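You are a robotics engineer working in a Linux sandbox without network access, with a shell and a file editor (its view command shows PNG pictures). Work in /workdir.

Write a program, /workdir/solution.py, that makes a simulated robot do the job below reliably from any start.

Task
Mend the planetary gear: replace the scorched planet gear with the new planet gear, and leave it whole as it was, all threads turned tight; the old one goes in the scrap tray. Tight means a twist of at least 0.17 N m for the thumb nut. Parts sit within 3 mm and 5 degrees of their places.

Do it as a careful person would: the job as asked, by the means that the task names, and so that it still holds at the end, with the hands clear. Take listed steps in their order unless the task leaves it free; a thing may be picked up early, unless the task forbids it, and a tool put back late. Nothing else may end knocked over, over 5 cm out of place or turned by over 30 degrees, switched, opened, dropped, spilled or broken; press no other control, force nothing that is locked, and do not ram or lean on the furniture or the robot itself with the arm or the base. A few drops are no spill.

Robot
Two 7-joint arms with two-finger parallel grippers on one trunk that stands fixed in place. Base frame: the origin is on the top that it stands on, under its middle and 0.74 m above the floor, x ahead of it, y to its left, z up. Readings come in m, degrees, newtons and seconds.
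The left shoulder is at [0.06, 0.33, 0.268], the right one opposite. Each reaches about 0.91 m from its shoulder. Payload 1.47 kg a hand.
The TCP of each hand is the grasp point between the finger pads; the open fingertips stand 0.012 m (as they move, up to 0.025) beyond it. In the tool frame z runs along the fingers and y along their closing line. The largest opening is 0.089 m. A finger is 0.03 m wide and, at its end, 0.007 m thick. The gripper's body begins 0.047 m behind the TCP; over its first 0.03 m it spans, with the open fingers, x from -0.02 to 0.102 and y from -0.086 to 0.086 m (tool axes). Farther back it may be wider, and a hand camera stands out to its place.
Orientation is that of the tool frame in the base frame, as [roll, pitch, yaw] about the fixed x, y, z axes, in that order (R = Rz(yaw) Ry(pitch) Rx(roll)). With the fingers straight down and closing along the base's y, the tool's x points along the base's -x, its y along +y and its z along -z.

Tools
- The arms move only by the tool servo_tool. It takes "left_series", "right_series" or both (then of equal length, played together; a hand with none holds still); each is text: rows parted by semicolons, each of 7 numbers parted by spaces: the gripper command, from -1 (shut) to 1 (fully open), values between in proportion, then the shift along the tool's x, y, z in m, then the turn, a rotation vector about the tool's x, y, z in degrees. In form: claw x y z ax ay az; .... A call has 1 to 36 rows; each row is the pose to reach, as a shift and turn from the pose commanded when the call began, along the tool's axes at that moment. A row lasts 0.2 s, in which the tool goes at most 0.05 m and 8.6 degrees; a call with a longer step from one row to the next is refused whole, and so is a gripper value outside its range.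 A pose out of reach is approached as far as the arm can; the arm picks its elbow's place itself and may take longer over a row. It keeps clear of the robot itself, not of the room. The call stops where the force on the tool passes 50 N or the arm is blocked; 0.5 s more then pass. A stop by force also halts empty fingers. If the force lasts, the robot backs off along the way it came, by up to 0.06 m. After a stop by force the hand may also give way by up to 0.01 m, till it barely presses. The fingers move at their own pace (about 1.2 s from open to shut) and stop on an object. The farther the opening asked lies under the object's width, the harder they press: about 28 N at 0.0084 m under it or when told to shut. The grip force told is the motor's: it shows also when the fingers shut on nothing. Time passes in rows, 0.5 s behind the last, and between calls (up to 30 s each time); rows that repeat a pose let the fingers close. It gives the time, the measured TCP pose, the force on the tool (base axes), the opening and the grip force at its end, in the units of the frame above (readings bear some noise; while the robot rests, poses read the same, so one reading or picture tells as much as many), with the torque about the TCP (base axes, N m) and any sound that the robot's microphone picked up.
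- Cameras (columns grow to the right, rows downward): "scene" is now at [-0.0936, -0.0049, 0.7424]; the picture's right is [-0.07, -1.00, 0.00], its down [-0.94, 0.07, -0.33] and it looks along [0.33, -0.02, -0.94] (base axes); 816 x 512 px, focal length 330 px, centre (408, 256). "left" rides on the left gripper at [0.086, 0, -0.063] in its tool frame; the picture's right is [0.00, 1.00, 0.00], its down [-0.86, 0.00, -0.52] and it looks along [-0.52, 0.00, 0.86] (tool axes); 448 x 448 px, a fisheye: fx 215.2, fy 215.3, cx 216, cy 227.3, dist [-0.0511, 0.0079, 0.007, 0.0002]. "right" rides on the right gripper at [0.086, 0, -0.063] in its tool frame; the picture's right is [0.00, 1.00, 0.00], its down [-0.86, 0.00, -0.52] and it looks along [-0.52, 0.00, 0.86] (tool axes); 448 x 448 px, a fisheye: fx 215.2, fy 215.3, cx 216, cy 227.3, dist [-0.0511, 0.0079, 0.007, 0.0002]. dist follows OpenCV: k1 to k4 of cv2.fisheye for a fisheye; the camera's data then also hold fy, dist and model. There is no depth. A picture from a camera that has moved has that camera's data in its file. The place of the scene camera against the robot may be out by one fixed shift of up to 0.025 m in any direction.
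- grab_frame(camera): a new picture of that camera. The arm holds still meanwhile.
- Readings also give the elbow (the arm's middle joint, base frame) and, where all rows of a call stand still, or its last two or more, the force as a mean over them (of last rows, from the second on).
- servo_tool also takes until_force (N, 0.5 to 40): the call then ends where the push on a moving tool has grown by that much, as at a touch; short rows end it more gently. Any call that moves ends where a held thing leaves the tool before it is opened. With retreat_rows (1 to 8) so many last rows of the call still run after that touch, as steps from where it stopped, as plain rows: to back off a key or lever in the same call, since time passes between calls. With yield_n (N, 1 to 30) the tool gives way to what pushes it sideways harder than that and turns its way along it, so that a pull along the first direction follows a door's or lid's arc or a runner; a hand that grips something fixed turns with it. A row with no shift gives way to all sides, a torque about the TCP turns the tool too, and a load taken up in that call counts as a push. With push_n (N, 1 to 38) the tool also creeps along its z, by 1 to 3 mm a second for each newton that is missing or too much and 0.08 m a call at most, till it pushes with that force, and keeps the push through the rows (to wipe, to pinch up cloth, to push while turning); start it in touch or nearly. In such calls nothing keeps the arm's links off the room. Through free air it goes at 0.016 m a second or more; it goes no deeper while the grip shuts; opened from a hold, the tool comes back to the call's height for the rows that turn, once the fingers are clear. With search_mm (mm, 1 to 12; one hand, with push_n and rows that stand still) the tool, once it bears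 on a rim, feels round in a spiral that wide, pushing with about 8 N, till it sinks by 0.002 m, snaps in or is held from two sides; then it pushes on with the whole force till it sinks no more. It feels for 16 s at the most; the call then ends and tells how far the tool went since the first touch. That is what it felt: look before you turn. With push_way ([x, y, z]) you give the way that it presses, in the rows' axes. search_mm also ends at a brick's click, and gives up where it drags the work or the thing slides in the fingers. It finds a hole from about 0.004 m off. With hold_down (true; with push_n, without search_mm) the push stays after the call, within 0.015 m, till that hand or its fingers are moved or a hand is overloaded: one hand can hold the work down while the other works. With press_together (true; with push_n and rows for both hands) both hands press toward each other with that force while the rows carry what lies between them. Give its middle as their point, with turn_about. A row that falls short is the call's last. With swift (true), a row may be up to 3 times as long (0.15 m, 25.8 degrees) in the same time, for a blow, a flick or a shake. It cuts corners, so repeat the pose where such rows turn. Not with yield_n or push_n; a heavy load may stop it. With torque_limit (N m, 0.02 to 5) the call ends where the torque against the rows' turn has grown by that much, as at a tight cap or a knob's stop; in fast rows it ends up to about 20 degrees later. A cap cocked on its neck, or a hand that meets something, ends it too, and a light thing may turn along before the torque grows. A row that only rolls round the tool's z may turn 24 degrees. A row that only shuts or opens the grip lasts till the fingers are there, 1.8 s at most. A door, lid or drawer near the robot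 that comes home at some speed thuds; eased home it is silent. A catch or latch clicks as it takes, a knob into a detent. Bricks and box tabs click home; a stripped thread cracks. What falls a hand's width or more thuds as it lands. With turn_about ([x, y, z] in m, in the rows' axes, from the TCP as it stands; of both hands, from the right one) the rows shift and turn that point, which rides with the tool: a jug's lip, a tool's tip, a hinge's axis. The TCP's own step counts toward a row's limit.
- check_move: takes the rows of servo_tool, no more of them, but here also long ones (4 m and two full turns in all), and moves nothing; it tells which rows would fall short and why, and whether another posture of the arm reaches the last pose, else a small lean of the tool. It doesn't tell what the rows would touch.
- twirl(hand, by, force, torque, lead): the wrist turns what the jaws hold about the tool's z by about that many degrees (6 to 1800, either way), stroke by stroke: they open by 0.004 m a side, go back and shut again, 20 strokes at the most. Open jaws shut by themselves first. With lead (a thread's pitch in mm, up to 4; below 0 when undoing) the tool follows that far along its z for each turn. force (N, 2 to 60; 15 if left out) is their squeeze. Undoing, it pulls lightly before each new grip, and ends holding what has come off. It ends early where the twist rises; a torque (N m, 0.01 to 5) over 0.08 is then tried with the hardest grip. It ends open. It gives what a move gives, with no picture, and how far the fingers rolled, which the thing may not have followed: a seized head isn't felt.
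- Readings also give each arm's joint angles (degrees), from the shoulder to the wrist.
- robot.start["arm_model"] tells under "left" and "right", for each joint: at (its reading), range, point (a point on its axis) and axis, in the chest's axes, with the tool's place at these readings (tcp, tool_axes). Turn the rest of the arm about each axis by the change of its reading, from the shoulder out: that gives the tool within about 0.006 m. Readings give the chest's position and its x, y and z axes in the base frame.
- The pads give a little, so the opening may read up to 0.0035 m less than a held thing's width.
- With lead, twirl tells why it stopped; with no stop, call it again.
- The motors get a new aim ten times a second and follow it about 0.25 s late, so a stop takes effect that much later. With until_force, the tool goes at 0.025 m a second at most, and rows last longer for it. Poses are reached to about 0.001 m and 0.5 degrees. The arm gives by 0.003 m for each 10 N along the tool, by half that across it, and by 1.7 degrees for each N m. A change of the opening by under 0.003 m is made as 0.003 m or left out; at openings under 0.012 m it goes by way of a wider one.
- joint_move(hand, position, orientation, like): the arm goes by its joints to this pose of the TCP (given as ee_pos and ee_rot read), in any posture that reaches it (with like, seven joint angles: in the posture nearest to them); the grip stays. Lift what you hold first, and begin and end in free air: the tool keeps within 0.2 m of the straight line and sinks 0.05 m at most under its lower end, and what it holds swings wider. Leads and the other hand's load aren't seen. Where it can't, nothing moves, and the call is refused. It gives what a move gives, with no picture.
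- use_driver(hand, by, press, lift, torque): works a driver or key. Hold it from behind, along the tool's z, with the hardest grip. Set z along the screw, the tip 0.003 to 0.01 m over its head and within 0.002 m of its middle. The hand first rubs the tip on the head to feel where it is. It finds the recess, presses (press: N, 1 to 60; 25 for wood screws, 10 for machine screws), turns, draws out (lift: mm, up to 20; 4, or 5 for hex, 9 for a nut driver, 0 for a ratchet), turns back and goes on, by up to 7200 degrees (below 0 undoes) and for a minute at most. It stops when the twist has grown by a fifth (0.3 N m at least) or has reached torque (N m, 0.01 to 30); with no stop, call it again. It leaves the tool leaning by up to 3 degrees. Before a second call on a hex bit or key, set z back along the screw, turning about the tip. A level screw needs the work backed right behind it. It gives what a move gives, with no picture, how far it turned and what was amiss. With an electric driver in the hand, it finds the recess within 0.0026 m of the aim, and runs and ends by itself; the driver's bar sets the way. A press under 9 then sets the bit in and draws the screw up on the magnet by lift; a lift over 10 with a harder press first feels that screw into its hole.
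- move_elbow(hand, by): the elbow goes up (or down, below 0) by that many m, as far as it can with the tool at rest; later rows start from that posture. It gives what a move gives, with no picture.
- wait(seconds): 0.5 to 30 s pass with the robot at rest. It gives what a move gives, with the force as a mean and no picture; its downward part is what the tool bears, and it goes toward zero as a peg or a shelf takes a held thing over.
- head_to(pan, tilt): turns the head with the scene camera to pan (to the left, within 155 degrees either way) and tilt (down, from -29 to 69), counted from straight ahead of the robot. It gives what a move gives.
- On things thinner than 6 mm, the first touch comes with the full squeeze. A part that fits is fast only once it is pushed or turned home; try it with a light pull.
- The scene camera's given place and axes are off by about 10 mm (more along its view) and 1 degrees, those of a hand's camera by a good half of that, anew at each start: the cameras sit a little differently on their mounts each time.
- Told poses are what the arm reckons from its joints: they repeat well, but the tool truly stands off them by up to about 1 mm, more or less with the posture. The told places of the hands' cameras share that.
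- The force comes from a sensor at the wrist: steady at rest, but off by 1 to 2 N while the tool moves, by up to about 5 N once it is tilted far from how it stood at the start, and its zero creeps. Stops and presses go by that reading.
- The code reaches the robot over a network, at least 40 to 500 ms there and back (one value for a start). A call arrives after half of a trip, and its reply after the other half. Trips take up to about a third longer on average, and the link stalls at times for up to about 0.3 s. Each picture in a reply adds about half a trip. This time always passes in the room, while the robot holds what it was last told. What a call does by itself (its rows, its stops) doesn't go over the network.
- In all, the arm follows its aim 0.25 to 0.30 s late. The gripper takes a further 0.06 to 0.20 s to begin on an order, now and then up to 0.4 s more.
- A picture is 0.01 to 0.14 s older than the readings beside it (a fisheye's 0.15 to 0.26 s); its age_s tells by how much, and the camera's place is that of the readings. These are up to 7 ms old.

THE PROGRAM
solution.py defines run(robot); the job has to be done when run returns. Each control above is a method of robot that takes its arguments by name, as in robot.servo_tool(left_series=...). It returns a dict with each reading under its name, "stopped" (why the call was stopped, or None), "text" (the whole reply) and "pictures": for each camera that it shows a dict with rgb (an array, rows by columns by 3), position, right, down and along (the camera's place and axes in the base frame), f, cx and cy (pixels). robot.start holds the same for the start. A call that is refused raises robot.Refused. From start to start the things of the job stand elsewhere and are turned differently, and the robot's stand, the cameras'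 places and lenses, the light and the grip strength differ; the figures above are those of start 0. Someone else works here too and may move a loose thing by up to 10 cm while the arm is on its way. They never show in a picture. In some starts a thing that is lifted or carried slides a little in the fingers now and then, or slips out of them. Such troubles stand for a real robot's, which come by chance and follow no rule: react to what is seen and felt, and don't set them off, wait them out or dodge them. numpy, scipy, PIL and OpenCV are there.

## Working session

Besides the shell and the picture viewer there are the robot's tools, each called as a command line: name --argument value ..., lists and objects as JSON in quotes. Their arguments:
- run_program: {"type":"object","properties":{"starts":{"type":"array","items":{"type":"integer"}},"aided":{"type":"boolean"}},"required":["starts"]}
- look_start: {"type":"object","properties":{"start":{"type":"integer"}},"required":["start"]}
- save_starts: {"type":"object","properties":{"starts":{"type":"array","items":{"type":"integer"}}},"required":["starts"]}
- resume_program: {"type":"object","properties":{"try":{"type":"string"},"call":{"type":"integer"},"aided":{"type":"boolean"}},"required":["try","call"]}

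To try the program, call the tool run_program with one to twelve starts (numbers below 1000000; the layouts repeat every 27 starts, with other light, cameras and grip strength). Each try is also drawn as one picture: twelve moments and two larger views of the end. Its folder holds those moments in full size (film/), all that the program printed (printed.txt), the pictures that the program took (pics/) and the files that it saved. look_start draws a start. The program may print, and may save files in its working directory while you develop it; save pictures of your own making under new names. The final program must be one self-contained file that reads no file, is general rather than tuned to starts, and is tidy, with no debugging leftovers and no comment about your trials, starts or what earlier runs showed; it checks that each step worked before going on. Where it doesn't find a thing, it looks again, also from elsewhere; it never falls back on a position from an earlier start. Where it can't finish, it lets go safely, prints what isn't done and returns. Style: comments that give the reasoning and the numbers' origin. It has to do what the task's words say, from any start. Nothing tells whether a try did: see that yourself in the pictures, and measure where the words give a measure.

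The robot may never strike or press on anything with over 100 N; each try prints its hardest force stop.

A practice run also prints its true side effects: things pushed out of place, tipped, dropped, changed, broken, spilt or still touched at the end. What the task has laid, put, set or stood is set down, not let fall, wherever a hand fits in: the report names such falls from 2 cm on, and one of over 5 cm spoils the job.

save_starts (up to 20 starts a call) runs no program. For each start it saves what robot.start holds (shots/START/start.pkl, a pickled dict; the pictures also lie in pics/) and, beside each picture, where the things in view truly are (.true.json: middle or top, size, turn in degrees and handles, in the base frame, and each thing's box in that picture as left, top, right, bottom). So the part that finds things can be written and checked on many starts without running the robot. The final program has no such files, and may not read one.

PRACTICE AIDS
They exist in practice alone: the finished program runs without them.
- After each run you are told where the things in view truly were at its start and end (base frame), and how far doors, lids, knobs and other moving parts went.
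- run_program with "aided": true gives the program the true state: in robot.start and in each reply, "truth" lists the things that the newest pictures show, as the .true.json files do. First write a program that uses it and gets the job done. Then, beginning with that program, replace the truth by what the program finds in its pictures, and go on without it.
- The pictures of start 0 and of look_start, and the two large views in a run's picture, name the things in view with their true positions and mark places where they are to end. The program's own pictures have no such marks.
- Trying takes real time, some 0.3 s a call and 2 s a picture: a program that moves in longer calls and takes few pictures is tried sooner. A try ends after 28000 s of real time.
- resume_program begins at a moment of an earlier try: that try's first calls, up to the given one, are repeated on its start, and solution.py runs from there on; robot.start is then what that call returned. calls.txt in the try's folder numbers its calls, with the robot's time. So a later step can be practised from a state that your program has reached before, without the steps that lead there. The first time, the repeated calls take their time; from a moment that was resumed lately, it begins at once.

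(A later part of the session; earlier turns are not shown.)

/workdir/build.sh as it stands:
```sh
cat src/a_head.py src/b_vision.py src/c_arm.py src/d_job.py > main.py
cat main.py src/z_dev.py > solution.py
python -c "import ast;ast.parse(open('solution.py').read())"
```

```bash
cd /workdir && cat src/d_job.py | head -400
```

```text
# ---------------------------------------------------------------------------------- the job

@dataclass
class Part:
    kind: Kind
    stud: float = None        # azimuth of its stud; None for the parts on the sun's shaft
    place: np.ndarray = None  # where it was last known to be loose; None while it is in the gear
    turn: float = 0.0         # azimuth of a tooth or arm; for the wheel, its turn since it came off
    twist: float = 0.0        # in N m, to which a nut has been tightened
    astray: bool = False      # it is somewhere about `place`, and may lie anyhow
    balks: list = field(default_factory=list)  # the tool's angles at which it could not be had


@dataclass
class Hold:
    """How a part sits in the fingers."""
    part: Part
    hang: float          # its foot below the TCP
    offset: np.ndarray   # its middle from the TCP, in the axes of a tool at yaw 0
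    turn: float          # its turn against the tool's yaw
    pitch: float = 0.0   # of the tool, for setting it down

    def tool_pose(self, xy, foot, yaw):
        return pose(xy - turned(self.offset, yaw), foot + self.hang, yaw, self.pitch)

    def points(self):
        """Points all over the part's top and underside, in the tool's frame."""
        kind = self.part.kind
        disc = [self.offset + radius * unit(angle) for radius in np.linspace(0, kind.radius, 5)
                for angle in range(0, 360, 15)]
        points = [(*xy, z - self.hang) for xy in disc for z in (0, kind.height)]
        return np.array(points) @ tool_axes(pose((0, 0), 0, 0, self.pitch))


def best_grip(part, middle, axes, piece, yaw, pitch):
    """Cost, tool pose and hold for taking a part that lies anyhow by one of its round pieces, or None.

    The fingers close level and across the part's axis, so that the hand rights it by changing its
    pitch, as far as the bench allows; what tilt is left takes another round.
    """
    kind, axis, (radius, bottom, top) = part.kind, axes[:, 2], piece
    skew = abs(axis[:2] @ unit(yaw + 90))
    if skew > 0.2:
        return None
    upright = wrap(pitch + azimuth([axis[2], axis[:2] @ unit(yaw)]))
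    end = np.clip(upright, PITCHES[0], PITCHES[-1])
    tool, end_tool = tool_axes(pose((0, 0), 0, yaw, pitch)), tool_axes(pose((0, 0), 0, 0, end))
    # In the tool's axes, from the piece's middle: the part's middle, its body, and the piece's axis.
    centre = (kind.height - bottom - top) / 2 * axis @ tool
    body = centre + np.linspace(solid(kind), np.roll(solid(kind), 9, 1), 5).reshape(-1, 3) @ axes.T @ tool
    spine = np.linspace(-0.5, 0.5, 9)[:, None] * (top - bottom) * axis @ tool
    hand, ways = hand_points(2 * radius), []
    for x, z in itertools.product((0, -0.008, 0.008), (0.015, 0.018, 0.021, 0.023, 0.026)):
        spot = np.array([x, 0, z])
        at = np.r_[middle - tool @ (spot + centre), yaw, pitch, 0]
        # The pads must bear on 6 mm of the piece, and nothing wider may come between the fingers.
        reach = FINGERTIP - 0.004 * abs(math.sin(math.radians(upright)))
        held = (top - bottom) * np.mean((abs(x + spine[:, 0]) < 0.012) & (z + spine[:, 2] < reach))
        wider = ((abs(body[:, 1]) > radius + 0.004) & (abs(x + body[:, 0]) < 0.016)
                 & (z + body[:, 2] < FINGERTIP + 0.001))
        if held > 0.006 and not wider.any() and at[2] + (hand @ tool[2]).min() > 0.002:
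            hang = -((spot + body) @ end_tool[2]).min()
            drop = max(-(hand @ end_tool[2]).min() - hang, 0)
            # In m of crowding: 10 degrees of tilt left count as 2 mm, and so does a drop of 4 mm at the end.
            cost = (2e-4 * abs(upright - end) + 0.5 * drop + 0.4 * max(0.011 - held, 0) + 0.1 * abs(x)
                    + 3e-5 * (abs(pitch) + abs(end)) + 0.005 * skew + 1e-5 * abs(yaw)
                    + 0.01 * sum(length(wrap(at[3:] - balk)) < 20 for balk in part.balks))
            offset = (end_tool @ (spot + centre))[:2] * [1, 0]
            ways.append((cost, at, Hold(part, hang + drop, offset, part.turn - yaw, end)))
    return min(ways, key=lambda way: way[0], default=None)


# Beyond these pitches the hand's body would reach lower than its fingers.
PITCHES = (-25, -12, 0, 12, 25, 38, 50)
# How much wider than a fallen part the fingers open: its place is known to 3 mm.
CLEARANCE = 0.011
# Where to try next when a part bears on a rim: rings of 0.7 and 1.4 mm round the aim.
PROBES = [np.zeros(2)] * 2 + [0.0007 * ring * unit(60 * k / ring) for ring in (1, 2) for k in range(6 * ring)]
# Degrees of one stroke on a nut: six rows of pure roll.
STROKE = 143
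# At each step. Righting a nut that lies on its head alone takes five.
ATTEMPTS = 20


class Job:
    def __init__(self, robot):
        self.robot = robot
        self.arms = [Arm(robot, 'left'), Arm(robot, 'right')]
        self.arm = self.bench = self.hold = self.tray = None
        self.wheel, self.carrier, self.old, self.new = Part(WHEEL), Part(CARRIER), Part(OLD), Part(NEW)
        self.nuts = [Part(NUT) for _ in range(3)]
        self.parts = [self.wheel, *self.nuts, self.carrier, self.old, self.new]

    # ------------------------------------------------------------ getting to know the bench

    def survey(self):
        """Find the gear and what belongs to it; failing that, from another side and with the other hand."""
        for attempt, (pan, tilt) in enumerate(((0, 69), (0, 50), (40, 60), (-40, 60))):
            try:
                for arm in self.arms:
                    arm.stand_by()
                self.robot.head_to(pan=pan, tilt=tilt)
                self.robot.wait(seconds=0.5)
                return self.take_stock(View(self.robot.grab_frame(camera='scene')['pictures']['scene']), attempt % 2)
            except Trouble as trouble:
                note('MISHAP survey', repr(trouble))
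                mishap = trouble
        raise mishap

    def take_stock(self, scene, swap_arms):
        """Place things roughly by the scene camera, then finely by a hand's."""
        # The patch searched is all that both arms can reach in front of the robot.
        ring = find_ring(scene, np.array([0.25, 0]), 0.4)
        if ring is None:
            raise Trouble('the planetary gear is not to be seen')
        centre = ring[0]
        scene.learn_mat(centre)
        spares, tray = find_shapes(scene, NEW, centre, 0.45), find_tray(scene, centre, 0.45)
        # An arm can't work close to its own base, so the one across from the spare gear begins.
        far_side = spares[0] if spares else tray[0] if tray else centre
        self.bring_in(self.arms[int(far_side[1] > centre[1]) ^ swap_arms], centre)
        views = self.calibrate(centre)

        # The scene camera is out by up to 0.035 m; the ring shows by how much.
        shift = centre - self.arm.centre
        self.bench = Bench(self.arm.centre, views)
        self.bench.add(scene, shift)
        for nut, stud in zip(self.nuts, find_studs(views, self.arm.centre)):
            nut.stud = stud
        self.old.stud = self.new.stud = self.carrier.turn = self.nuts[0].stud
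        # What the scene camera has missed is searched for later, beginning over the gear.
        self.tray = tray[0] - shift if tray else self.arm.centre
        self.new.place = spares[0] - shift if spares else self.arm.centre

    def bring_in(self, arm, centre):
        """Put an arm to work over the gear, at a height from which its camera takes in the mat round it."""
        if self.arm not in (None, arm):
            self.arm.stand_by()
        self.arm = arm
        arm.lift_clear()
        arm.swing(pose(centre + [0.05, 0], 0.36, 0))
        arm.go(pose(centre, 0.22, 0), opening=WIDE)

    def calibrate(self, centre):
        """Calibrate the hand camera on the ring gear; returns the views taken."""
        arm = self.arm
        views = [arm.look()]
        ring = find_ring(views[0], centre, 0.09)
        if ring is None:
            raise Trouble('the hand camera does not see the ring gear')
        # Rolls show where the tool's axis lies, shifts give the scale and the camera's own roll.
        for shift, z, yaw in (((0, 0), 0.135, 0), ((0, -0.04), 0.135, -65), ((0.04, 0), 0.135, -65),
                              ((0, 0.04), 0.135, -65), ((0, 0.04), 0.135, 0), ((0, 0.04), 0.135, 65),
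                              ((0.04, 0), 0.135, 65), ((0, -0.04), 0.135, 65), ((0, -0.04), 0.135, 0),
                              ((0, 0), 0.112, 0)):
            path = line(arm.aim, pose(ring[0] + shift, z, yaw))
            if arm.can(path):
                arm.follow(path)
                views.append(arm.look())
        arm.rise(TRAVEL)
        arm.mount, arm.centre = fit_mount([view.picture for view in views], ring[0])
        for view in views:
            view.place, view.axes = view.mounted(arm.mount)
        views[0].learn_mat(arm.centre)
        arm.mat = views[0].mat
        for view in views:
            view.mat = arm.mat
        return views

    def seat(self, part):
        return self.arm.centre + (0 if part.stud is None else STUD_RADIUS * unit(part.stud))

    def others(self, part):
        """Kind and middle of each other part whose place is known, the two sound planets included."""
        known = [(NEW, np.r_[self.seat(nut), NEW.seat + NEW.height / 2]) for nut in self.nuts[1:]]
        for other in self.parts:
            if other is not part and not other.astray:
                xy, foot = (self.seat(other), other.kind.seat) if other.place is None else (other.place, 0)
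                known.append((other.kind, np.r_[xy, foot + other.kind.height / 2]))
        return known

    def heights(self, part):
        """The bench's heights, with the shaft, the studs and all parts but this one."""
        posts = [(self.arm.centre, 0.008, SHAFT_TOP)] + [(self.seat(nut), 0.006, STUD_TOP) for nut in self.nuts]
        posts += [(middle[:2], radius + 0.001, middle[2] - kind.height / 2 + top)
                  for kind, middle in self.others(part) for radius, _, top in kind.stack]
        if self.carrier.place is None:
            posts += [(self.arm.centre + out * unit(nut.stud), ARM_HALF + 0.002, CARRIER.seat + CARRIER.waist)
                      for nut in self.nuts for out in (0.025, 0.035, STUD_RADIUS)]
        elif part is not self.carrier:
            posts.append((self.carrier.place, CARRIER.radius, CARRIER.waist))
        return self.bench.heights(posts)

    def room(self, part):
        """How far each place on the bench is from anything but this part."""
        return ndimage.distance_transform_edt(self.heights(part) == 0) * Bench.STEP

    # ------------------------------------------------------------ getting about

    def floor(self, poses):
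        """The TCP's least heights on its way. A load goes as low as it safely can, 6 mm over the
        ring and all that is higher, so that it has not far to fall if it slips."""
        if self.hold is None:
            # A fallen carrier may stand on edge.
            return np.full(len(poses), TRAVEL + 0.035 * self.carrier.astray)
        points = np.r_[hand_points(self.arm.read('finger_gap')), self.hold.points()]
        heights = ndimage.maximum_filter(self.heights(self.hold.part).clip(RING_TOP), 5)
        return np.minimum(poses[:, 2] + self.bench.clashes(poses, points, heights) + 0.006, TRAVEL + 0.02)

    def approach(self, poses, opening=SHUT):
        """Go over the first of these poses that is in reach, and return that pose."""
        for at in poses:
            path = self.arm.route(at, opening, self.floor, 0.04 if self.hold is None else 0.015)
            if path is not None:
                self.arm.follow(path, opening)
                return at
        raise OutOfReach('the arm does not get there')

    def crowding(self, poses, part, opening):
        """For each pose, how far the open hand may reach into things round the part, with 5 mm to spare.

        What comes within 4 and 12 mm of it sideways counts too, but less.
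        """
        heights, points = self.heights(part), hand_points(opening)
        return sum(weight * (self.bench.clashes(poses, points, ndimage.maximum_filter(heights, size)) + 0.005).clip(0)
                   for size, weight in ((1, 0.7), (3, 0.2), (7, 0.1)))

    def ranked(self, poses, part, limit=np.inf):
        """The roomiest poses first, and among equals those with the least yaw."""
        crowding = self.crowding(poses, part, part.kind.opening)
        return [poses[k] for k in np.argsort(crowding + [abs(at[3]) * 1e-5 for at in poses]) if crowding[k] < limit]

    @staticmethod
    def like_yaws(turn, period):
        """The yaws within 120 degrees that differ from turn by whole periods, the least first."""
        return sorted((yaw for yaw in wrap(turn + np.arange(0, 360, period)) if abs(yaw) < 121), key=abs)

    # ------------------------------------------------------------ finding and taking

    def sight(self, view, part, within):
        """The part's middle and turn in this view. Other nuts and the plate's bolts are passed over."""
        others = [p.place for p in self.parts if p is not part and p.kind is part.kind and p.place is not None]
        found = [(centre, turn) for centre, turn in find_loose(view, part.kind, part.place, within)
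                 if all(length(centre - other) > 0.01 for other in others)
                 and self.bench.lookup(self.bench.off_plate, centre) > 0.004]
        return found[0] if found else None

    def search(self, find):
        """Look all round from above until find(view) gives something."""
        for z, shift in ((0.2, 0.05), (0.16, 0.11), (0.3, 0.05)):
            for yaw in (0, 45, 85, -45, -85):
                try:
                    self.approach([pose(self.arm.centre + shift * unit(yaw), z, yaw)], WIDE)
                except OutOfReach:
                    continue
                if found := find(self.arm.look()):
                    return found
        return None

    def stand_over(self, part):
        """Bring the open hand 0.04 m over a loose part and measure it there; returns the grip pose."""
        arm, kind, over = self.arm, part.kind, None
        for _ in range(8):
            if over is None:
                self.bench.mark(part.place, kind.radius + 0.003, True)
                poses = [pose(part.place, kind.hang, yaw) for yaw in arm.yaws(part.place)]
                over = self.approach(self.ranked(poses, part), WIDE)
            view = arm.look()
            self.bench.renew(view, arm.aim[:2])
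            found = self.sight(view, part, 0.13)
            if found is None:
                found, over = self.search(lambda view: self.sight(view, part, 0.35)), None
                if found is None:
                    raise Astray(f'the {kind.name} is not to be seen')
            if length(found[0] - part.place) > 0.012:
                note('moved', kind.name, part.place, found[0])
                self.bench.mark(part.place, kind.radius, True)
                over = None
            part.place = found[0]
            if kind is not WHEEL:
                # A picture tells the turn only up to a whole arm, or six teeth.
                part.turn += wrap(found[1] - part.turn, 120)
            if over is not None:
                over = pose(part.place, kind.hang, over[3])
                if arm.aim[2] < over[2] + 0.045:
                    return over
                arm.go(pose(over, arm.aim[2], over[3]), opening=kind.opening + 0.02)
                arm.lower(over[2] + 0.04)
        raise Trouble(f'the {kind.name} does not stay in its place')

    def close_on(self, kind, width=None, slack=0.003):
        """Shut the fingers; returns the tool's pose."""
        at = self.arm.pose()
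        if abs(self.arm.fingers(SHUT) - (width or kind.width)) > slack:
            raise Trouble(f'the fingers did not close on the {kind.name}')
        return at

    def inspect(self, part, hang):
        """A view, and in it the middle of the part in the hand, from the TCP; None if its top is elsewhere."""
        view, at = self.arm.look(), self.arm.pose()
        top = find_top(view, part.kind, at[:2], at[2] - hang)
        return view, None if top is None else turned(top - at[:2], -at[3])

    def pick_up(self, part):
        """Take a part that stands on the mat."""
        arm, kind = self.arm, part.kind
        over = self.stand_over(part)
        arm.go(pose(over, arm.aim[2], over[3]), opening=kind.opening)
        arm.lower(over[2])
        at = self.close_on(kind)
        # The fingers centre the part along their closing line.
        expected = turned(part.place - at[:2], -at[3]) * [1, 0]
        seen = self.inspect(part, at[2])[1]
        note('picked', kind.name, 'expected', expected, 'seen', seen)
        self.hold = Hold(part, at[2], expected if seen is None else seen, part.turn - at[3])
        self.bench.mark(part.place, kind.radius + 0.006, True)
        arm.rise(at[2] + 0.01, 0.005)

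    def take_off(self, part):
        """Lift a part off its stud or shaft; after a slip it may be perched higher than its seat."""
        arm, kind, seat = self.arm, part.kind, self.seat(part)
        z = kind.seat + kind.hang
        if kind is NUT:
            yaws = [-STROKE / 2]
        elif kind in (OLD, NEW):
            # The fingers close along the ring, where there is room for them.
            yaws = self.like_yaws(part.stud, 180)
        else:
            yaws = self.like_yaws(part.turn, 120) if kind is CARRIER else [0]
        at = self.approach([pose(seat, z, yaw) for yaw in yaws], kind.opening)
        if kind is NUT and not arm.can([at, *roll(at, STROKE)]):
            raise OutOfReach('the wrist has no room to turn the nut')
        arm.settle(at + UP * 0.02)
        if (landed := arm.touch(z, 4, 0.005)) > z + 0.002:
            arm.rise(landed + 0.003)
        at = self.close_on(kind)
        hang = min(at[2] - kind.seat, kind.hang + 0.001)
        seen = self.inspect(part, hang)[1]
        note('gripped', kind.name, 'expected', turned(seat - at[:2], -at[3]), 'seen', seen, 'above', at[2] - z)
        if kind is NUT:
            self.unscrew()
        part.place, part.astray = seat, False
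        self.hold = Hold(part, hang, np.zeros(2) if seen is None else seen, part.turn - at[3])
        self.pull_free(hang + 0.006 + (SHAFT_TOP if part.stud is None else STUD_TOP))

    def pull_free(self, z):
        """Lift the part, or leave it where it is if it resists. Only the wheel's push fit takes a firm pull."""
        part = self.hold.part
        if self.arm.touch(z, 32 if part.kind is WHEEL else 10, 0.004) < z - 0.003:
            self.hold, part.astray = None, True
            raise Trouble(f'the {part.kind.name} sticks')

    def unscrew(self):
        """Turn the nut off, which takes some 16 strokes. After each, a pull of 3 mm tells if it is free."""
        arm = self.arm
        start, rows = arm.aim.copy(), []
        for stroke in range(24):
            begin = start + UP * LEAD * stroke * STROKE / 360
            end = begin + TURN * STROKE
            rows += [(SHUT, at) for at in [begin, *roll(begin, STROKE), end + UP * 0.003, end + UP * 0.003]]
            if stopped := arm.play(rows):
                raise Trouble(stopped)
            if arm.read('ft_force')[2] > -2.5 and not arm.holds_fast():
                note('unscrewed', stroke)
                return
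            end = end + UP * LEAD * STROKE / 360
            rows = [(SHUT, end)] + [(NUT.opening, at) for at in [end, *roll(end, -STROKE)]]
        raise Trouble('a thumb nut does not come off')

    def stand_on_mat(self, part):
        """See that a part stands upright on the mat, wherever it is now."""
        if part.astray:
            self.retrieve(part)
        elif part.place is None:
            self.take_off(part)
        if self.hold is not None:
            self.park()

    # ------------------------------------------------------------ getting back what has gone astray

    def look_round(self, near):
        """Views of a place from three sides; close to the robot's body, from further off."""
        arm, views = self.arm, []
        for yaw in (-80, 0, 80):
            with contextlib.suppress(OutOfReach):
                self.approach([pose(near + share * (arm.centre + [0.05, 0] - near), 0.135, yaw * swing)
                               for share in (0, 0.25, 0.5) for swing in (1, 0.6)], WIDE)
                views.append(arm.look())
                self.bench.renew(views[-1], near)
        for view in views:
            self.bench.add(view)
        return views

    def lie_in(self, views, part, near):
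        """The part's middle and axes as these views show them, or None."""
        kind, bench, seat = part.kind, self.bench, self.seat(part)
        if kind is NUT and sum(find_top(view, NUT, seat, NUT.seat + 0.005) is not None for view in views) > 1:
            return np.r_[seat, NUT.seat + NUT.height / 2], np.eye(3)
        # Things of a like colour say neither yes nor no, nor does what may hide a small nut.
        spin = Rotation.from_euler('z', self.carrier.turn, degrees=True).as_matrix()
```

```bash
cd /workdir && sed -n 400,900p src/d_job.py
```

```text
        spin = Rotation.from_euler('z', self.carrier.turn, degrees=True).as_matrix()
        alike = [1.1 * solid(other) @ spin.T + middle for other, middle in self.others(part)
                 if kind in (other, NUT) or {other, kind} == {NEW, CARRIER}]
        alike += {NUT: [[drum(bench.corners, 0.002, 0, PLATE_TOP)]],
                  WHEEL: [[drum([self.tray], length(TRAY_HALF), 0, TRAY_RIM)]]}.get(kind, [])
        for view, piece in itertools.product(views, itertools.chain(*alike)):
            view.hide(piece)
        barred = (bench.heights() > 0.05) | (kind is NUT) & (bench.off_plate < 0.005)
        return find_lying(views, kind, near, lambda places: bench.lookup(barred, places)) if len(views) > 1 else None

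    def locate(self, part):
        """Find a part however it lies: first where it was last, then all over the mat."""
        last, tiles = part.place, grid(self.arm.centre, 0.3, 0.15).reshape(-1, 2)
        on_mat = self.bench.lookup(ndimage.uniform_filter(1. * self.bench.free, 37), tiles) > 0.15
        tiles = tiles[on_mat | (length(tiles - self.arm.centre) < 0.01)]
        for near in [last, *sorted(tiles, key=lambda tile: length(tile - last))]:
            lie = self.lie_in(self.look_round(near), part, near)
            if lie and length(lie[0][:2] - near) > 0.04:
                lie = self.lie_in(self.look_round(lie[0][:2]), part, lie[0][:2])
            if lie:
                part.place = lie[0][:2]
                return lie
        raise Lost(f'the {part.kind.name} is nowhere to be seen')

    def grips(self, part, middle, axes):
        """Ways to take a part that lies anyhow, the best first, as (pose, hold, width)."""
        ways = []
        for piece in part.kind.stack:
            width = 2 * piece[0]
            some = [way for yaw in self.arm.yaws(middle, 11.25) for pitch in PITCHES
                    if width > 0.02 and (way := best_grip(part, middle, axes, piece, yaw, pitch))]
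            if some:
                crowding = self.crowding([at for _, at, _ in some], part, width + CLEARANCE)
                ways += [(cost + more, at, hold, width) for (cost, at, hold), more in zip(some, crowding)]
        return [way[1:] for way in sorted(ways, key=lambda way: way[0])]

    def retrieve(self, part):
        """Get hold of a part that has gone astray or is hard to get at."""
        arm, kind = self.arm, part.kind
        middle, axes = self.locate(part)
        note('FALLEN', kind.name, middle, axes[:, 2])
        if length(middle[:2] - self.seat(part)) < 0.012 and middle[2] < kind.seat + kind.height / 2 + 0.006:
            if kind is CARRIER:
                part.turn = azimuth(axes[:, 0])
            return self.take_off(part)
        self.bench.mark(middle[:2], kind.radius + 0.004, True)
        for at, hold, width in self.grips(part, middle, axes):
            with contextlib.suppress(OutOfReach):
                self.approach([at], width + CLEARANCE)
                break
        else:
            raise OutOfReach(f'the {kind.name} lies where the hand does not get at it')
        note('grip', at, hold.hang, hold.offset, hold.pitch, width)
        part.balks.append(at[3:])
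        landed = arm.touch(at[2], 3, 0.005)
        if landed > at[2] + 0.006:
            raise Trouble('the hand met something on its way down')
        if arm.reply['stopped']:
            arm.rise(landed + 0.002)
        hold.hang += self.close_on(kind, width, 0.005)[2] - at[2]
        self.hold = hold
        self.pull_free(at[2] + 0.03)
        part.astray, part.balks = False, []

    # ------------------------------------------------------------ putting down

    def free_spots(self, part):
        """Spots on the mat with room for the part and the fingers, the handiest first."""
        xy, kind = self.bench.xy, part.kind
        spare = self.room(part) - max(kind.radius, kind.opening / 2 + 0.014)
        # An upright hand needs 0.2 m from the arms' bases and 0.12 m from the mast;
        # with 0.09 m more, the part is still in reach after someone has moved it.
        leeway = np.min([length(xy) - 0.12] + [length(xy - arm.base) - 0.2 for arm in self.arms], 0)
        cost = length(xy - self.seat(part)) - 3 * np.minimum(spare, 0.022) - np.minimum(leeway, 0.09)
        cost[(spare < 0.006) | (leeway < 0) | (xy[..., 0] < 0.05)] = np.inf
        while np.isfinite(cost.min()):
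            spot = xy.reshape(-1, 2)[cost.argmin()]
            cost[length(xy - spot) < 0.025] = np.inf
            yield spot

    def set_down(self, at):
        """Lower the part until it is borne, let go and draw back; returns the pose at which it was let go."""
        arm = self.arm
        # A part may have slid by 4 mm in the fingers, and a perched one sits up to 6 mm high in them.
        arm.lower(at[2] + 0.008)
        arm.touch(at[2] - 0.012, 2, 0.002)
        end = arm.pose()
        note('set down', self.hold.part.kind.name, end[2] - at[2], bool(arm.reply['stopped']))
        arm.fingers(arm.read('finger_gap') + 0.016)
        self.hold = None
        arm.rise(end[2] + 0.04, 0.02)
        return end

    def park(self):
        """Stand the part in the hand on a free spot of the mat."""
        hold, arm = self.hold, self.arm
        part, kind = hold.part, hold.part.kind
        for spot, _ in zip(self.free_spots(part), range(25)):
            poses = [hold.tool_pose(spot, 0, yaw) for yaw in arm.yaws(spot)]
            try:
                at = self.approach(self.ranked(poses, part, 0.004)[:6])
            except OutOfReach:
                continue
            view, now = arm.look(), arm.pose()
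            view.hide(now[:3] + hold.points() * [1.3, 1.3, 1] @ tool_axes(now).T)
            self.bench.renew(view, spot)
            if self.bench.lookup(self.room(part), spot) > kind.radius + 0.004:
                break
        else:
            raise Trouble(f'there is no room to put the {kind.name} down')
        note('over spot', kind.name, spot, at[3], now[2] - at[2])
        # Should something unseen be in the way, the next try goes elsewhere.
        self.bench.mark(spot, 0.015, False)
        end = self.set_down(at)
        part.place, part.turn = end[:2] + turned(hold.offset, end[3]), end[3] + hold.turn
        # What a steeply pitched hand has put down may lie anyhow, and needs a look from all sides.
        found = self.sight(arm.look(), part, 0.03) if abs(hold.pitch) < 20 else None
        note('parked', found, part.place, part.turn)
        if found is None:
            raise Astray(f'the {kind.name} is not seen to stand where it was put')
        part.place = found[0]

    def tray_poses(self, centre, turn):
        """Ways to hold the old planet on the tray's floor, upright if that can be reached.

        Close to an arm's base the hand must lean away from it; the planet then stands on its rim.
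        """
        hold, poses, costs = self.hold, [], []
        base = min((arm.base for arm in self.arms), key=lambda base: length(centre - base))
        play = TRAY_HALF - 0.003 - 0.025 - 0.008  # less the wall, the planet and a margin
        away = turned(centre - base, -turn)
        for share in (0, 1):
            spot = centre + turned(share * play * np.clip(2 * away / length(away), -1, 1), turn)
            for tilt in (0, 12, 24, 34):
                for yaw in np.arange(-88, 89, 22):
                    at = pose(spot, 0, yaw, *(tilt * unit(azimuth(base - centre) - yaw)))
                    at[:3] -= tool_axes(at) @ [hold.offset[0], -hold.offset[1], hold.hang]
                    at[2] += TRAY_FLOOR + 0.025 * math.sin(math.radians(tilt))
                    poses.append(at)
                    costs.append(tilt * 3e-4 + share * 2e-3 + abs(yaw) * 2e-5)
        costs = costs + np.maximum(self.crowding(poses, self.old, OLD.opening) - 0.007, 0)
        return [poses[k] for k in np.argsort(costs)]

    def in_tray(self):
        """Whether the old planet lies in the tray, seen from where the hand is."""
        view = self.arm.look()
        tray = find_tray(view, self.tray, 0.13)
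        if tray is None:
            return False
        inside = grid((0, 0), TRAY_HALF[0], 0.002)
        brown = view.masks(tray[0] + turned(inside, tray[1]), TRAY_FLOOR + OLD.waist)['brown']
        area = (brown & (abs(inside) < TRAY_HALF - 0.003).all(-1)).sum() * 0.002 ** 2
        note('in tray', area / (math.pi * OLD.radius ** 2))
        return area > 0.7 * math.pi * OLD.radius ** 2

    def scrap(self, part):
        """Lay the old planet in the tray."""
        arm = self.arm
        if part.astray and self.in_tray():
            return
        if part.place is None:
            self.take_off(part)
        else:
            self.stand_on_mat(part)
            self.pick_up(part)
        tray, at = (self.tray, 0), None
        for _ in range(6):
            if at is None:
                at = self.approach(self.tray_poses(*tray))
            view, now = arm.look(), arm.pose()
            view.hide(now[:3] + self.hold.points() * [1.3, 1.3, 1] @ tool_axes(now).T)
            found = find_tray(view, self.tray, 0.13)
            note('tray', tray, found, at, now[2] - at[2])
            if found is None:
                # The search goes high, so the planet waits on the mat meanwhile.
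                self.park()
                found = self.search(lambda view: find_tray(view, self.tray, 0.4))
                if found is None:
                    raise Trouble('the scrap tray is not to be seen')
                self.pick_up(part)
            elif length(found[0] - tray[0]) < 0.005 and abs(wrap(found[1] - tray[1], 180)) < 9:
                break
            tray, self.tray, at = found, found[0], None
        else:
            raise Trouble('the scrap tray does not stay in its place')
        part.place = self.set_down(at)[:2]
        arm.rise(TRAVEL)
        if not self.in_tray():
            raise Astray('the scorched planet is not in the tray')

    # ------------------------------------------------------------ putting together

    def hover(self, yaws):
        """Hold the part over its seat and see that it has not slid; returns the yaw and the view."""
        hold, kind = self.hold, self.hold.part.kind
        at = self.approach([hold.tool_pose(self.seat(hold.part), kind.seat, yaw) for yaw in yaws])
        view, seen = self.inspect(hold.part, hold.hang)
        note('hover', kind.name, hold.offset, seen, self.arm.pose()[2] - hold.hang)
        # From one camera a slide along the fingers looks like one across them, so the grip is made anew.
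        if seen is None or length(seen - hold.offset) > 0.0009:
            raise Trouble(f'the {kind.name} has slid in the fingers')
        hold.offset = seen
        return at[3], view

    def probe(self, yaw, rim, inside, force):
        """Find the hole: set the part down, a little aside each time, until its foot passes below
        `inside`. It is lifted off the rim between tries, as dragging would tilt it in the fingers."""
        arm, hold = self.arm, self.hold
        for aside in PROBES:
            arm.settle(hold.tool_pose(self.seat(hold.part) + aside, rim + 0.003, yaw))
            foot = arm.touch(hold.hang + inside - 0.004, force, 0.002) - hold.hang
            note('probe', hold.part.kind.name, aside, 'foot', foot, 'F', arm.read('ft_force'))
            if foot < inside:
                return
            arm.rise(hold.hang + rim + 0.004, 0.01)
        raise Trouble(f'the {hold.part.kind.name} does not find its place')

    def wiggle_home(self, swings):
        """Lower the part on its pin. Where teeth or studs bear it, rock it until it drops in."""
        arm, hold = self.arm, self.hold
        seat = hold.part.kind.seat
        for swing in (0, *swings):
            if swing:
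                turns = swing * np.array([1, 2, 3, 2, 1, 0, -1, -2, -3, -2, -1, 0]) / 3
                arm.play([(SHUT, arm.aim + TURN * by) for by in turns], push_n=3)
            foot = arm.touch(hold.hang + seat - 0.003, 4) - hold.hang
            note('home', hold.part.kind.name, swing, foot - seat, 'F', arm.read('ft_force'))
            if foot < seat + 0.0015:
                return
        raise Trouble(f'the {hold.part.kind.name} does not go home')

    def hand_over(self):
        """From here on the gear holds the part: after a mishap it must be taken off like any other."""
        self.hold.part.place, self.hold = None, None

    def let_go(self, kind):
        self.arm.fingers(kind.opening)
        self.arm.rise(TRAVEL, 0.02)

    def check_top(self, part, within):
        """Seen aslant, a part that sits too high seems shifted by over half as much."""
        top = find_top(self.arm.look(), part.kind, self.seat(part), part.kind.seat)
        note('fitted', part.kind.name, None if top is None else top - self.seat(part))
        if top is None or length(top - self.seat(part)) > within:
            raise Trouble(f'the {part.kind.name} does not sit in its place')

    def turn_in_hand(self, view):
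        at, hold = self.arm.pose(), self.hold
        return find_turn(view, hold.part.kind, at[:2] + turned(hold.offset, at[3]), at[2] - hold.hang)

    def fit_planet(self, part):
        arm, tooth = self.arm, 360 / TEETH
        yaw, view = self.hover(self.like_yaws(part.stud, 180))
        mesh, turn, seen = meshing_turn(view, arm.centre, part.stud), yaw + self.hold.turn, self.turn_in_hand(view)
        note('planet turn', None if seen is None else wrap(seen - turn, tooth))
        # It may have turned as it was gripped, but between the fingers its teeth show only to 2 degrees.
        if seen is not None and abs(wrap(seen - turn, tooth)) > 2.5:
            turn = seen
        # The bronze bush, 0.038 high, is the tight place; the other gears' teeth come 8 mm lower.
        self.probe(yaw + wrap(mesh - turn, tooth), 0.038, 0.033, 3)
        self.wiggle_home((5, 10, 10))
        self.hand_over()
        # Rocking drives the other gears as well, so the planet turns them back to where they stood.
        for _ in range(3):
            off = wrap(meshing_turn(arm.look(), arm.centre, part.stud) - mesh, tooth)
            note('train off', off)
            if abs(off) < 2:
                break
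            arm.play([(SHUT, arm.aim - TURN * off)] * 2)
        self.let_go(NEW)

    def fit_carrier(self, part):
        arm, hold, stud = self.arm, self.hold, self.nuts[0].stud
        # Its arms are alike, but where the wrist easily allows it each goes back on its own stud.
        yaw, view = self.hover(sorted(self.like_yaws(stud - hold.turn, 120),
                                      key=lambda yaw: abs(yaw) > 100 or abs(wrap(yaw + hold.turn - stud)) > 60))
        turn = self.turn_in_hand(view)
        note('carrier turn', None if turn is None else wrap(stud - turn, 120))
        if turn is not None:
            yaw += wrap(stud - turn, 120)
        self.probe(yaw, SHAFT_TOP, SHAFT_TOP - 0.006, 3)
        arm.lower(hold.hang + STUD_TOP + 0.003)
        self.wiggle_home((2, 4, 7))
        self.hand_over()
        self.let_go(CARRIER)
        # Turned far enough, it would have come down just as deep beside the studs.
        turn = find_turn(arm.look(), CARRIER, arm.centre, CARRIER.seat)
        note('fitted carrier', None if turn is None else wrap(stud - turn, 120))
        part.turn = stud if turn is None else turn
        if abs(wrap(part.turn - stud, 120)) > 4:
            raise Trouble('the carrier has missed the studs')

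    def fit_wheel(self, part):
        """The wheel snaps onto the shaft at about 18 N; at 27 N the pads would slip down it."""
        arm, hang = self.arm, self.hold.hang
        yaw = self.hover([float(np.clip(wrap(-self.hold.turn), -limit, limit)) for limit in (120, 86, 0)])[0]
        self.probe(yaw, SHAFT_TOP, SHAFT_TOP - 0.003, 4)
        arm.touch(hang + WHEEL.seat - 0.003, 4)
        arm.play([(SHUT, arm.aim)] * 12, push_n=24)
        snapped = 'snap' in arm.reply['text']
        note('wheel', snapped, arm.pose()[2] - hang - WHEEL.seat, arm.read('ft_force'))
        arm.play([(SHUT, arm.aim + UP * GIVE * arm.read('ft_force')[2])] * 2)
        if not snapped and not arm.holds_fast():
            raise Trouble('the hand wheel does not snap on')
        self.hand_over()
        part.turn = 0
        self.let_go(WHEEL)
        self.check_top(part, 0.003)

    def fit_nut(self, part):
        arm, hold = self.arm, self.hold
        self.hover([STROKE / 2])
        self.probe(STROKE / 2, STUD_TOP, STUD_TOP - 0.0017, 3)
        if not arm.can(roll(arm.aim, -STROKE)):
            raise OutOfReach('the wrist has no room to turn the nut')
        self.hand_over()
        # 1 mm too deep is a push of 3 N, which makes the thread catch.
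        begin = arm.aim - UP * 0.001
        # The 5.7 mm of thread take 15 strokes; the last ones go slowly, to stop soon at the seat.
        for stroke in range(24):
            path = line(begin, begin - TURN * STROKE, turn=23.9 if stroke < 11 else 10)
            stopped = arm.play([(SHUT, at) for at in [begin, *path]], **({} if stroke < 11 else {'torque_limit': 0.16}))
            if stroke == 3 and not arm.holds_fast():
                self.hold, part.place = hold, self.seat(part)
                raise Trouble('the thread of a thumb nut does not catch')
            begin = pose(self.seat(part), max(begin[2] - LEAD * STROKE / 360, NUT.seat + hold.hang), STROKE / 2)
            self.wind_back(begin)
            if stopped:
                note('screw', stroke)
                part.twist = self.tighten()
                if part.twist:
                    break
                self.wind_back(begin)
        else:
            raise Trouble('a thumb nut does not come tight')
        self.let_go(NUT)
        self.check_top(part, 0.0015)

    def wind_back(self, begin):
        """Let go of the nut, turn the wrist back and grip anew."""
        arm = self.arm
        back = [arm.aim, *roll(arm.aim, begin[3] - arm.aim[3]), begin]
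        arm.play([(NUT.opening, at) for at in back] + [(SHUT, begin)])

    def tighten(self):
        """Turn on in steps of 4 degrees (0.04 N m each) until the twist is safely over 0.17 N m.

        A reading scatters by 0.02 N m and may be off by 0.03. Under a weak grip the pads ride over
        the nut's facets, so there it is the peak that counts. Returns that twist, or 0 short of it.
        """
        arm, twists, peak = self.arm, [0], 0
        for step in range(30):
            arm.play([(SHUT, arm.aim - TURN * 4)])
            twists.append(float(arm.read('torque')[2]))
            peak = max(peak, np.mean(twists[-2:]))
            if peak > (0.265 if step < 20 else 0.225):
                note('tighten', ' '.join('%.2f' % t for t in twists))
                return peak
        note('tighten FAILED', ' '.join('%.2f' % t for t in twists))
        return 0.0

    def fit(self, part):
        """Put a part into the gear. It is always taken from the mat, where the grip can be measured."""
        self.stand_on_mat(part)
        self.pick_up(part)
        {NEW: self.fit_planet, CARRIER: self.fit_carrier, NUT: self.fit_nut, WHEEL: self.fit_wheel}[part.kind](part)

    # ------------------------------------------------------------ the whole

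    def draw_back(self, part):
        """Open the fingers just enough to be free of the part, and go straight up."""
        arm = self.arm
        arm.fingers(min(max(part.kind.opening, arm.read('finger_gap') + 0.008), WIDE))
        arm.rise(max(arm.aim[2], TRAVEL), 0.02)
        # Yawing a pitched hand would wind the arm up into its joints' ends.
        arm.play([(arm.opening, at) for at in line(arm.aim, pose(arm.aim, *arm.aim[2:4]))])

    def persist(self, step, part):
        """Do a step. After a mishap get clear, and go at it again from wherever the part is by then."""
        mishap, change_arms = None, False
        for _ in range(ATTEMPTS):
            try:
                if mishap and self.hold is None:
                    self.draw_back(part)
                elif mishap:
                    self.park()
                if change_arms:
                    self.bring_in(self.arms[self.arm is self.arms[0]], self.bench.centre)
                    change_arms = False
                elif self.arm.read('elbow')[2] < 0.4:
                    # An awkward reach has let the elbow sink from its usual 0.5, which brings joints to their ends.
                    self.bring_in(self.arm, self.bench.centre)
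                if self.arm.centre is None:
                    self.calibrate(self.bench.centre)
                return step(part)
            except (Trouble, self.robot.Refused) as trouble:
                note('MISHAP', part.kind.name, repr(trouble))
                if isinstance(trouble, Astray):
                    if self.hold is not None or part.place is None:
                        part.place = self.arm.pose()[:2]
                    self.hold, part.astray = None, True
                elif mishap and self.hold is None and part.place is not None:
                    part.astray = True
                mishap, change_arms = trouble, change_arms or isinstance(trouble, OutOfReach)
        raise mishap

    def work(self):
        """Returns what is left undone."""
        steps = [(f'take off the {part.kind.name}', self.stand_on_mat, part)
                 for part in (self.wheel, *self.nuts, self.carrier)]
        steps += [('scrap the scorched planet', self.scrap, self.old)]
        steps += [(f'fit the {part.kind.name}', self.fit, part)
                  for part in (self.new, self.carrier, *self.nuts, self.wheel)]
        try:
            self.survey()
            while steps:
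                self.persist(*steps[0][1:])
                steps.pop(0)
        except Exception as trouble:  # whatever it is, the hand must still let go safely
            note('GIVE UP', repr(trouble), traceback.format_exc()[-150:])
            print('Giving up:', trouble)
        return [text for text, _, _ in steps]

    def leave(self):
        """Put down what may still be in the hand, and take the arm away."""
        arm = self.arm
        with contextlib.suppress(Trouble, self.robot.Refused):
            if self.hold is not None:
                for _ in range(4):
                    arm.touch(arm.aim[2] - 0.04, 3)
                    if arm.reply['stopped']:
                        break
        with contextlib.suppress(Trouble, self.robot.Refused):
            arm.fingers(min(arm.read('finger_gap') + 0.012, WIDE))
            arm.rise(max(arm.aim[2], TRAVEL), 0.02)
            arm.stand_by()


def run(robot):
    job = Job(robot)
    undone = job.work()
    if job.arm is not None:
        job.leave()
    if undone:
        print('Not done:', ', '.join(undone))
    else:
        print('The planetary gear is mended. Thumb nuts:', ', '.join(f'{nut.twist:.2f} N m' for nut in job.nuts))
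```

```bash
cd /workdir && sh build.sh && python dev/final.py && cat src/z_dev.py && wc -l solution.py final.py && sed -n 1,140p final.py
```

```text
never called run
1668 lines


# ======== development recorder (not part of the final program)
import pickle, traceback
_LOG = open('log.txt', 'w', buffering=1)
_STATE = {'t': 0, 'n': 0, 'pic': 0}


def _fmt(v):
    if isinstance(v, np.ndarray):
        return '[' + ' '.join('%.4f' % x if abs(x) < 0.5 else '%.1f' % x for x in v.ravel()) + ']'
    if isinstance(v, (np.floating, float)):
        return '%.4f' % v
    if isinstance(v, (tuple, list)):
        return '(' + ', '.join(_fmt(x) for x in v) + ')'
    return str(v)[:160]


def note(*a):
    print('%4.0fs c%d p%d' % (_STATE['t'], _STATE['n'], _STATE['pic']), *map(_fmt, a), file=_LOG)


class _Recorder:
    def __init__(self, robot):
        self._robot, self.start, self.Refused = robot, robot.start, robot.Refused
        self._file = open('record.pkl', 'wb')
        pickle.dump(('start', {}, dict(robot.start)), self._file)

    def __getattr__(self, name):
        def call(**kw):
            _STATE['n'] += 1
            try:
                r = getattr(self._robot, name)(**kw)
            except self._robot.Refused as e:
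                note('REFUSED', name, str(e))
                pickle.dump((name, kw, str(e)), self._file)
                raise
            _STATE['t'] = r.get('t', _STATE['t'])
            _STATE['pic'] += name == 'grab_frame'
            pickle.dump((name, kw, dict(r)), self._file)
            self._file.flush()
            st = r.get('stopped')
            if st and 'until_force' not in kw:
                note('STOPPED', name, st)
            sound = [l for l in r['text'].split('\n') if 'sound' in l.lower() or 'hear' in l.lower()]
            if sound:
                note('SOUND', sound)
            return r
        return call


_run = run


def run(robot):
    try:
        _run(_Recorder(robot))
        note('END')
    except Exception as e:
        note('CRASH', repr(e))
        traceback.print_exc(file=_LOG)
        print('CRASH', repr(e)[:200])
  1757 solution.py
  1667 final.py
  3424 total
"""Replace the scorched planet of a planetary gear.

The hand wheel, the three thumb nuts and the carrier come off and are stood on the mat, the
scorched planet goes into the scrap tray, and the new planet and the rest go on in reverse order.
The fits leave about 0.5 mm of play while the hand camera sits up to 10 mm off its told place, so
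the camera is first calibrated on the ring gear. Every loose part is looked for afresh before it
is gripped, and every fit is checked by the height at which the part comes to rest.

Lengths are in m and angles in degrees, in the base frame. The top of the bench is z = 0.
"""
import contextlib
import functools
import itertools
import math
from dataclasses import dataclass, field, replace

import cv2
import numpy as np
from scipy import ndimage
from scipy.optimize import least_squares
from scipy.spatial.transform import Rotation


@dataclass(frozen=True, eq=False)
class Kind:
    """The measures of one kind of part, as calibrated pictures and the fingers give them.

    Heights count from its foot.
    """
    name: str
    colour: str     # the mask of View.masks that shows it
    height: float   # of its top face
    waist: float    # height of its widest outline
    radius: float   # of that outline
    bore: float     # radius of the hole in its top face, 0 where there is none
    width: float    # across the place where the fingers take it
    hang: float     # TCP height for the grip: the fingertips end 0.025 below, clear of what is wider
    opening: float  # of the fingers on their way down round it
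    seat: float     # height of its foot in the assembled gear
    stack: tuple    # its round pieces: radius, bottom and top of each


WHEEL = Kind('hand wheel', 'red', 0.027, 0.022, 0.0195, 0, 0.039, 0.035, 0.055, 0.064,
             ((0.010, 0, 0.015), (0.0195, 0.015, 0.027)))
NUT = Kind('thumb nut', 'black', 0.022, 0.016, 0.0115, 0.0029, 0.0227, 0.0325, 0.032, 0.045,
           ((0.0063, 0, 0.010), (0.0114, 0.010, 0.022)))
CARRIER = Kind('carrier', 'steel', 0.020, 0.005, 0.055, 0.0062, 0.030, 0.033, 0.040, 0.039,
               ((0.015, 0.005, 0.020),))
NEW = Kind('new planet', 'white', 0.024, 0.011, 0.023, 0.0069, 0.0238, 0.0422, 0.034, 0.014,
           ((0.0235, 0, 0.012), (0.012, 0.012, 0.024)))
OLD = replace(NEW, name='scorched planet', colour='brown')

# The gear has module 2.5 mm, with 18 teeth on sun and planets and so 54 on the ring.
# Its other measures, and the tray's, are read off calibrated pictures too.
TEETH, RING_TEETH = 18, 54
STUD_RADIUS = 0.045        # the pitch radii of sun and planet together
RING_PITCH_RADIUS = 0.0675
RING_RADIUS = 0.0792       # the outer edge of its blue top face, as pictures show it
RING_TOP = 0.030
TOOTH_TOP = 0.012          # above a planet's foot
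ARM_HALF = 0.010           # half the width of a carrier's arm
PLATE_HALF, PLATE_TOP = 0.09, 0.013
STUD_TOP = 0.0535
SHAFT_TOP = 0.076
LEAD = 0.001               # M6, right-handed
TRAY_HALF = np.array([0.060, 0.0475])
TRAY_RIM, TRAY_FLOOR = 0.024, 0.004

TRAVEL = 0.125             # TCP height at which the fingertips clear the whole gear by 9 mm
FINGERTIP = 0.025          # beyond the TCP, with the fingers half shut
GIVE = 0.0003              # of the arm along the tool for each newton, by the robot's data
SHUT, WIDE = 0.0, 0.089    # the fingers' range
# Steps for a pose, which is x, y, z, yaw, pitch and lean.
UP = np.array([0, 0, 1., 0, 0, 0])
TURN = np.array([0, 0, 0, 1., 0, 0])


class Trouble(Exception):
    """A step did not work out."""


class OutOfReach(Trouble):
    """The arm at work can't get there; the other one may."""


class Astray(Trouble):
    """The part is not where it should be: it has left the fingers, or fallen over."""


class Lost(Exception):
    """The part is not to be found; trying again is of no use."""


def wrap(angle, period=360):
    return (angle + period / 2) % period - period / 2


def unit(angle):
    angle = np.radians(angle)
    return np.stack([np.cos(angle), np.sin(angle)], -1)


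def azimuth(vector):
    return math.degrees(math.atan2(vector[1], vector[0]))


def turned(xy, angle):
    c, s = unit(angle)
    return xy @ np.array([[c, s], [-s, c]])


def length(vector):
    return np.linalg.norm(vector, axis=-1)


def grid(centre, half, step):
    """The points of a square patch, as an array of rows by columns by 2."""
    ticks = np.arange(-round(half / step), round(half / step) + 1) * step
    return np.stack(np.meshgrid(centre[0] + ticks, centre[1] + ticks, indexing='ij'), -1)


def pose(xy, z, yaw, pitch=0, lean=0):
    """A tool pose. With no pitch and lean the fingers point down; yaw is the camera's side."""
    return np.array([xy[0], xy[1], z, yaw, pitch, lean], float)


FINGERS_DOWN = np.diag([1., -1, -1])


def tool_axes(at):
    return FINGERS_DOWN @ Rotation.from_euler('ZYX', at[3:] * [-1, 1, 1], degrees=True).as_matrix()


# ---------------------------------------------------------------------------------- seeing

class View:
    """A picture that can be sampled at points of the room.

    mount corrects the told camera: a shift and a rotation vector, both in its own axes.
    mat is the mat's hue in this camera. Colours count from it, which cancels the colour cast.
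```

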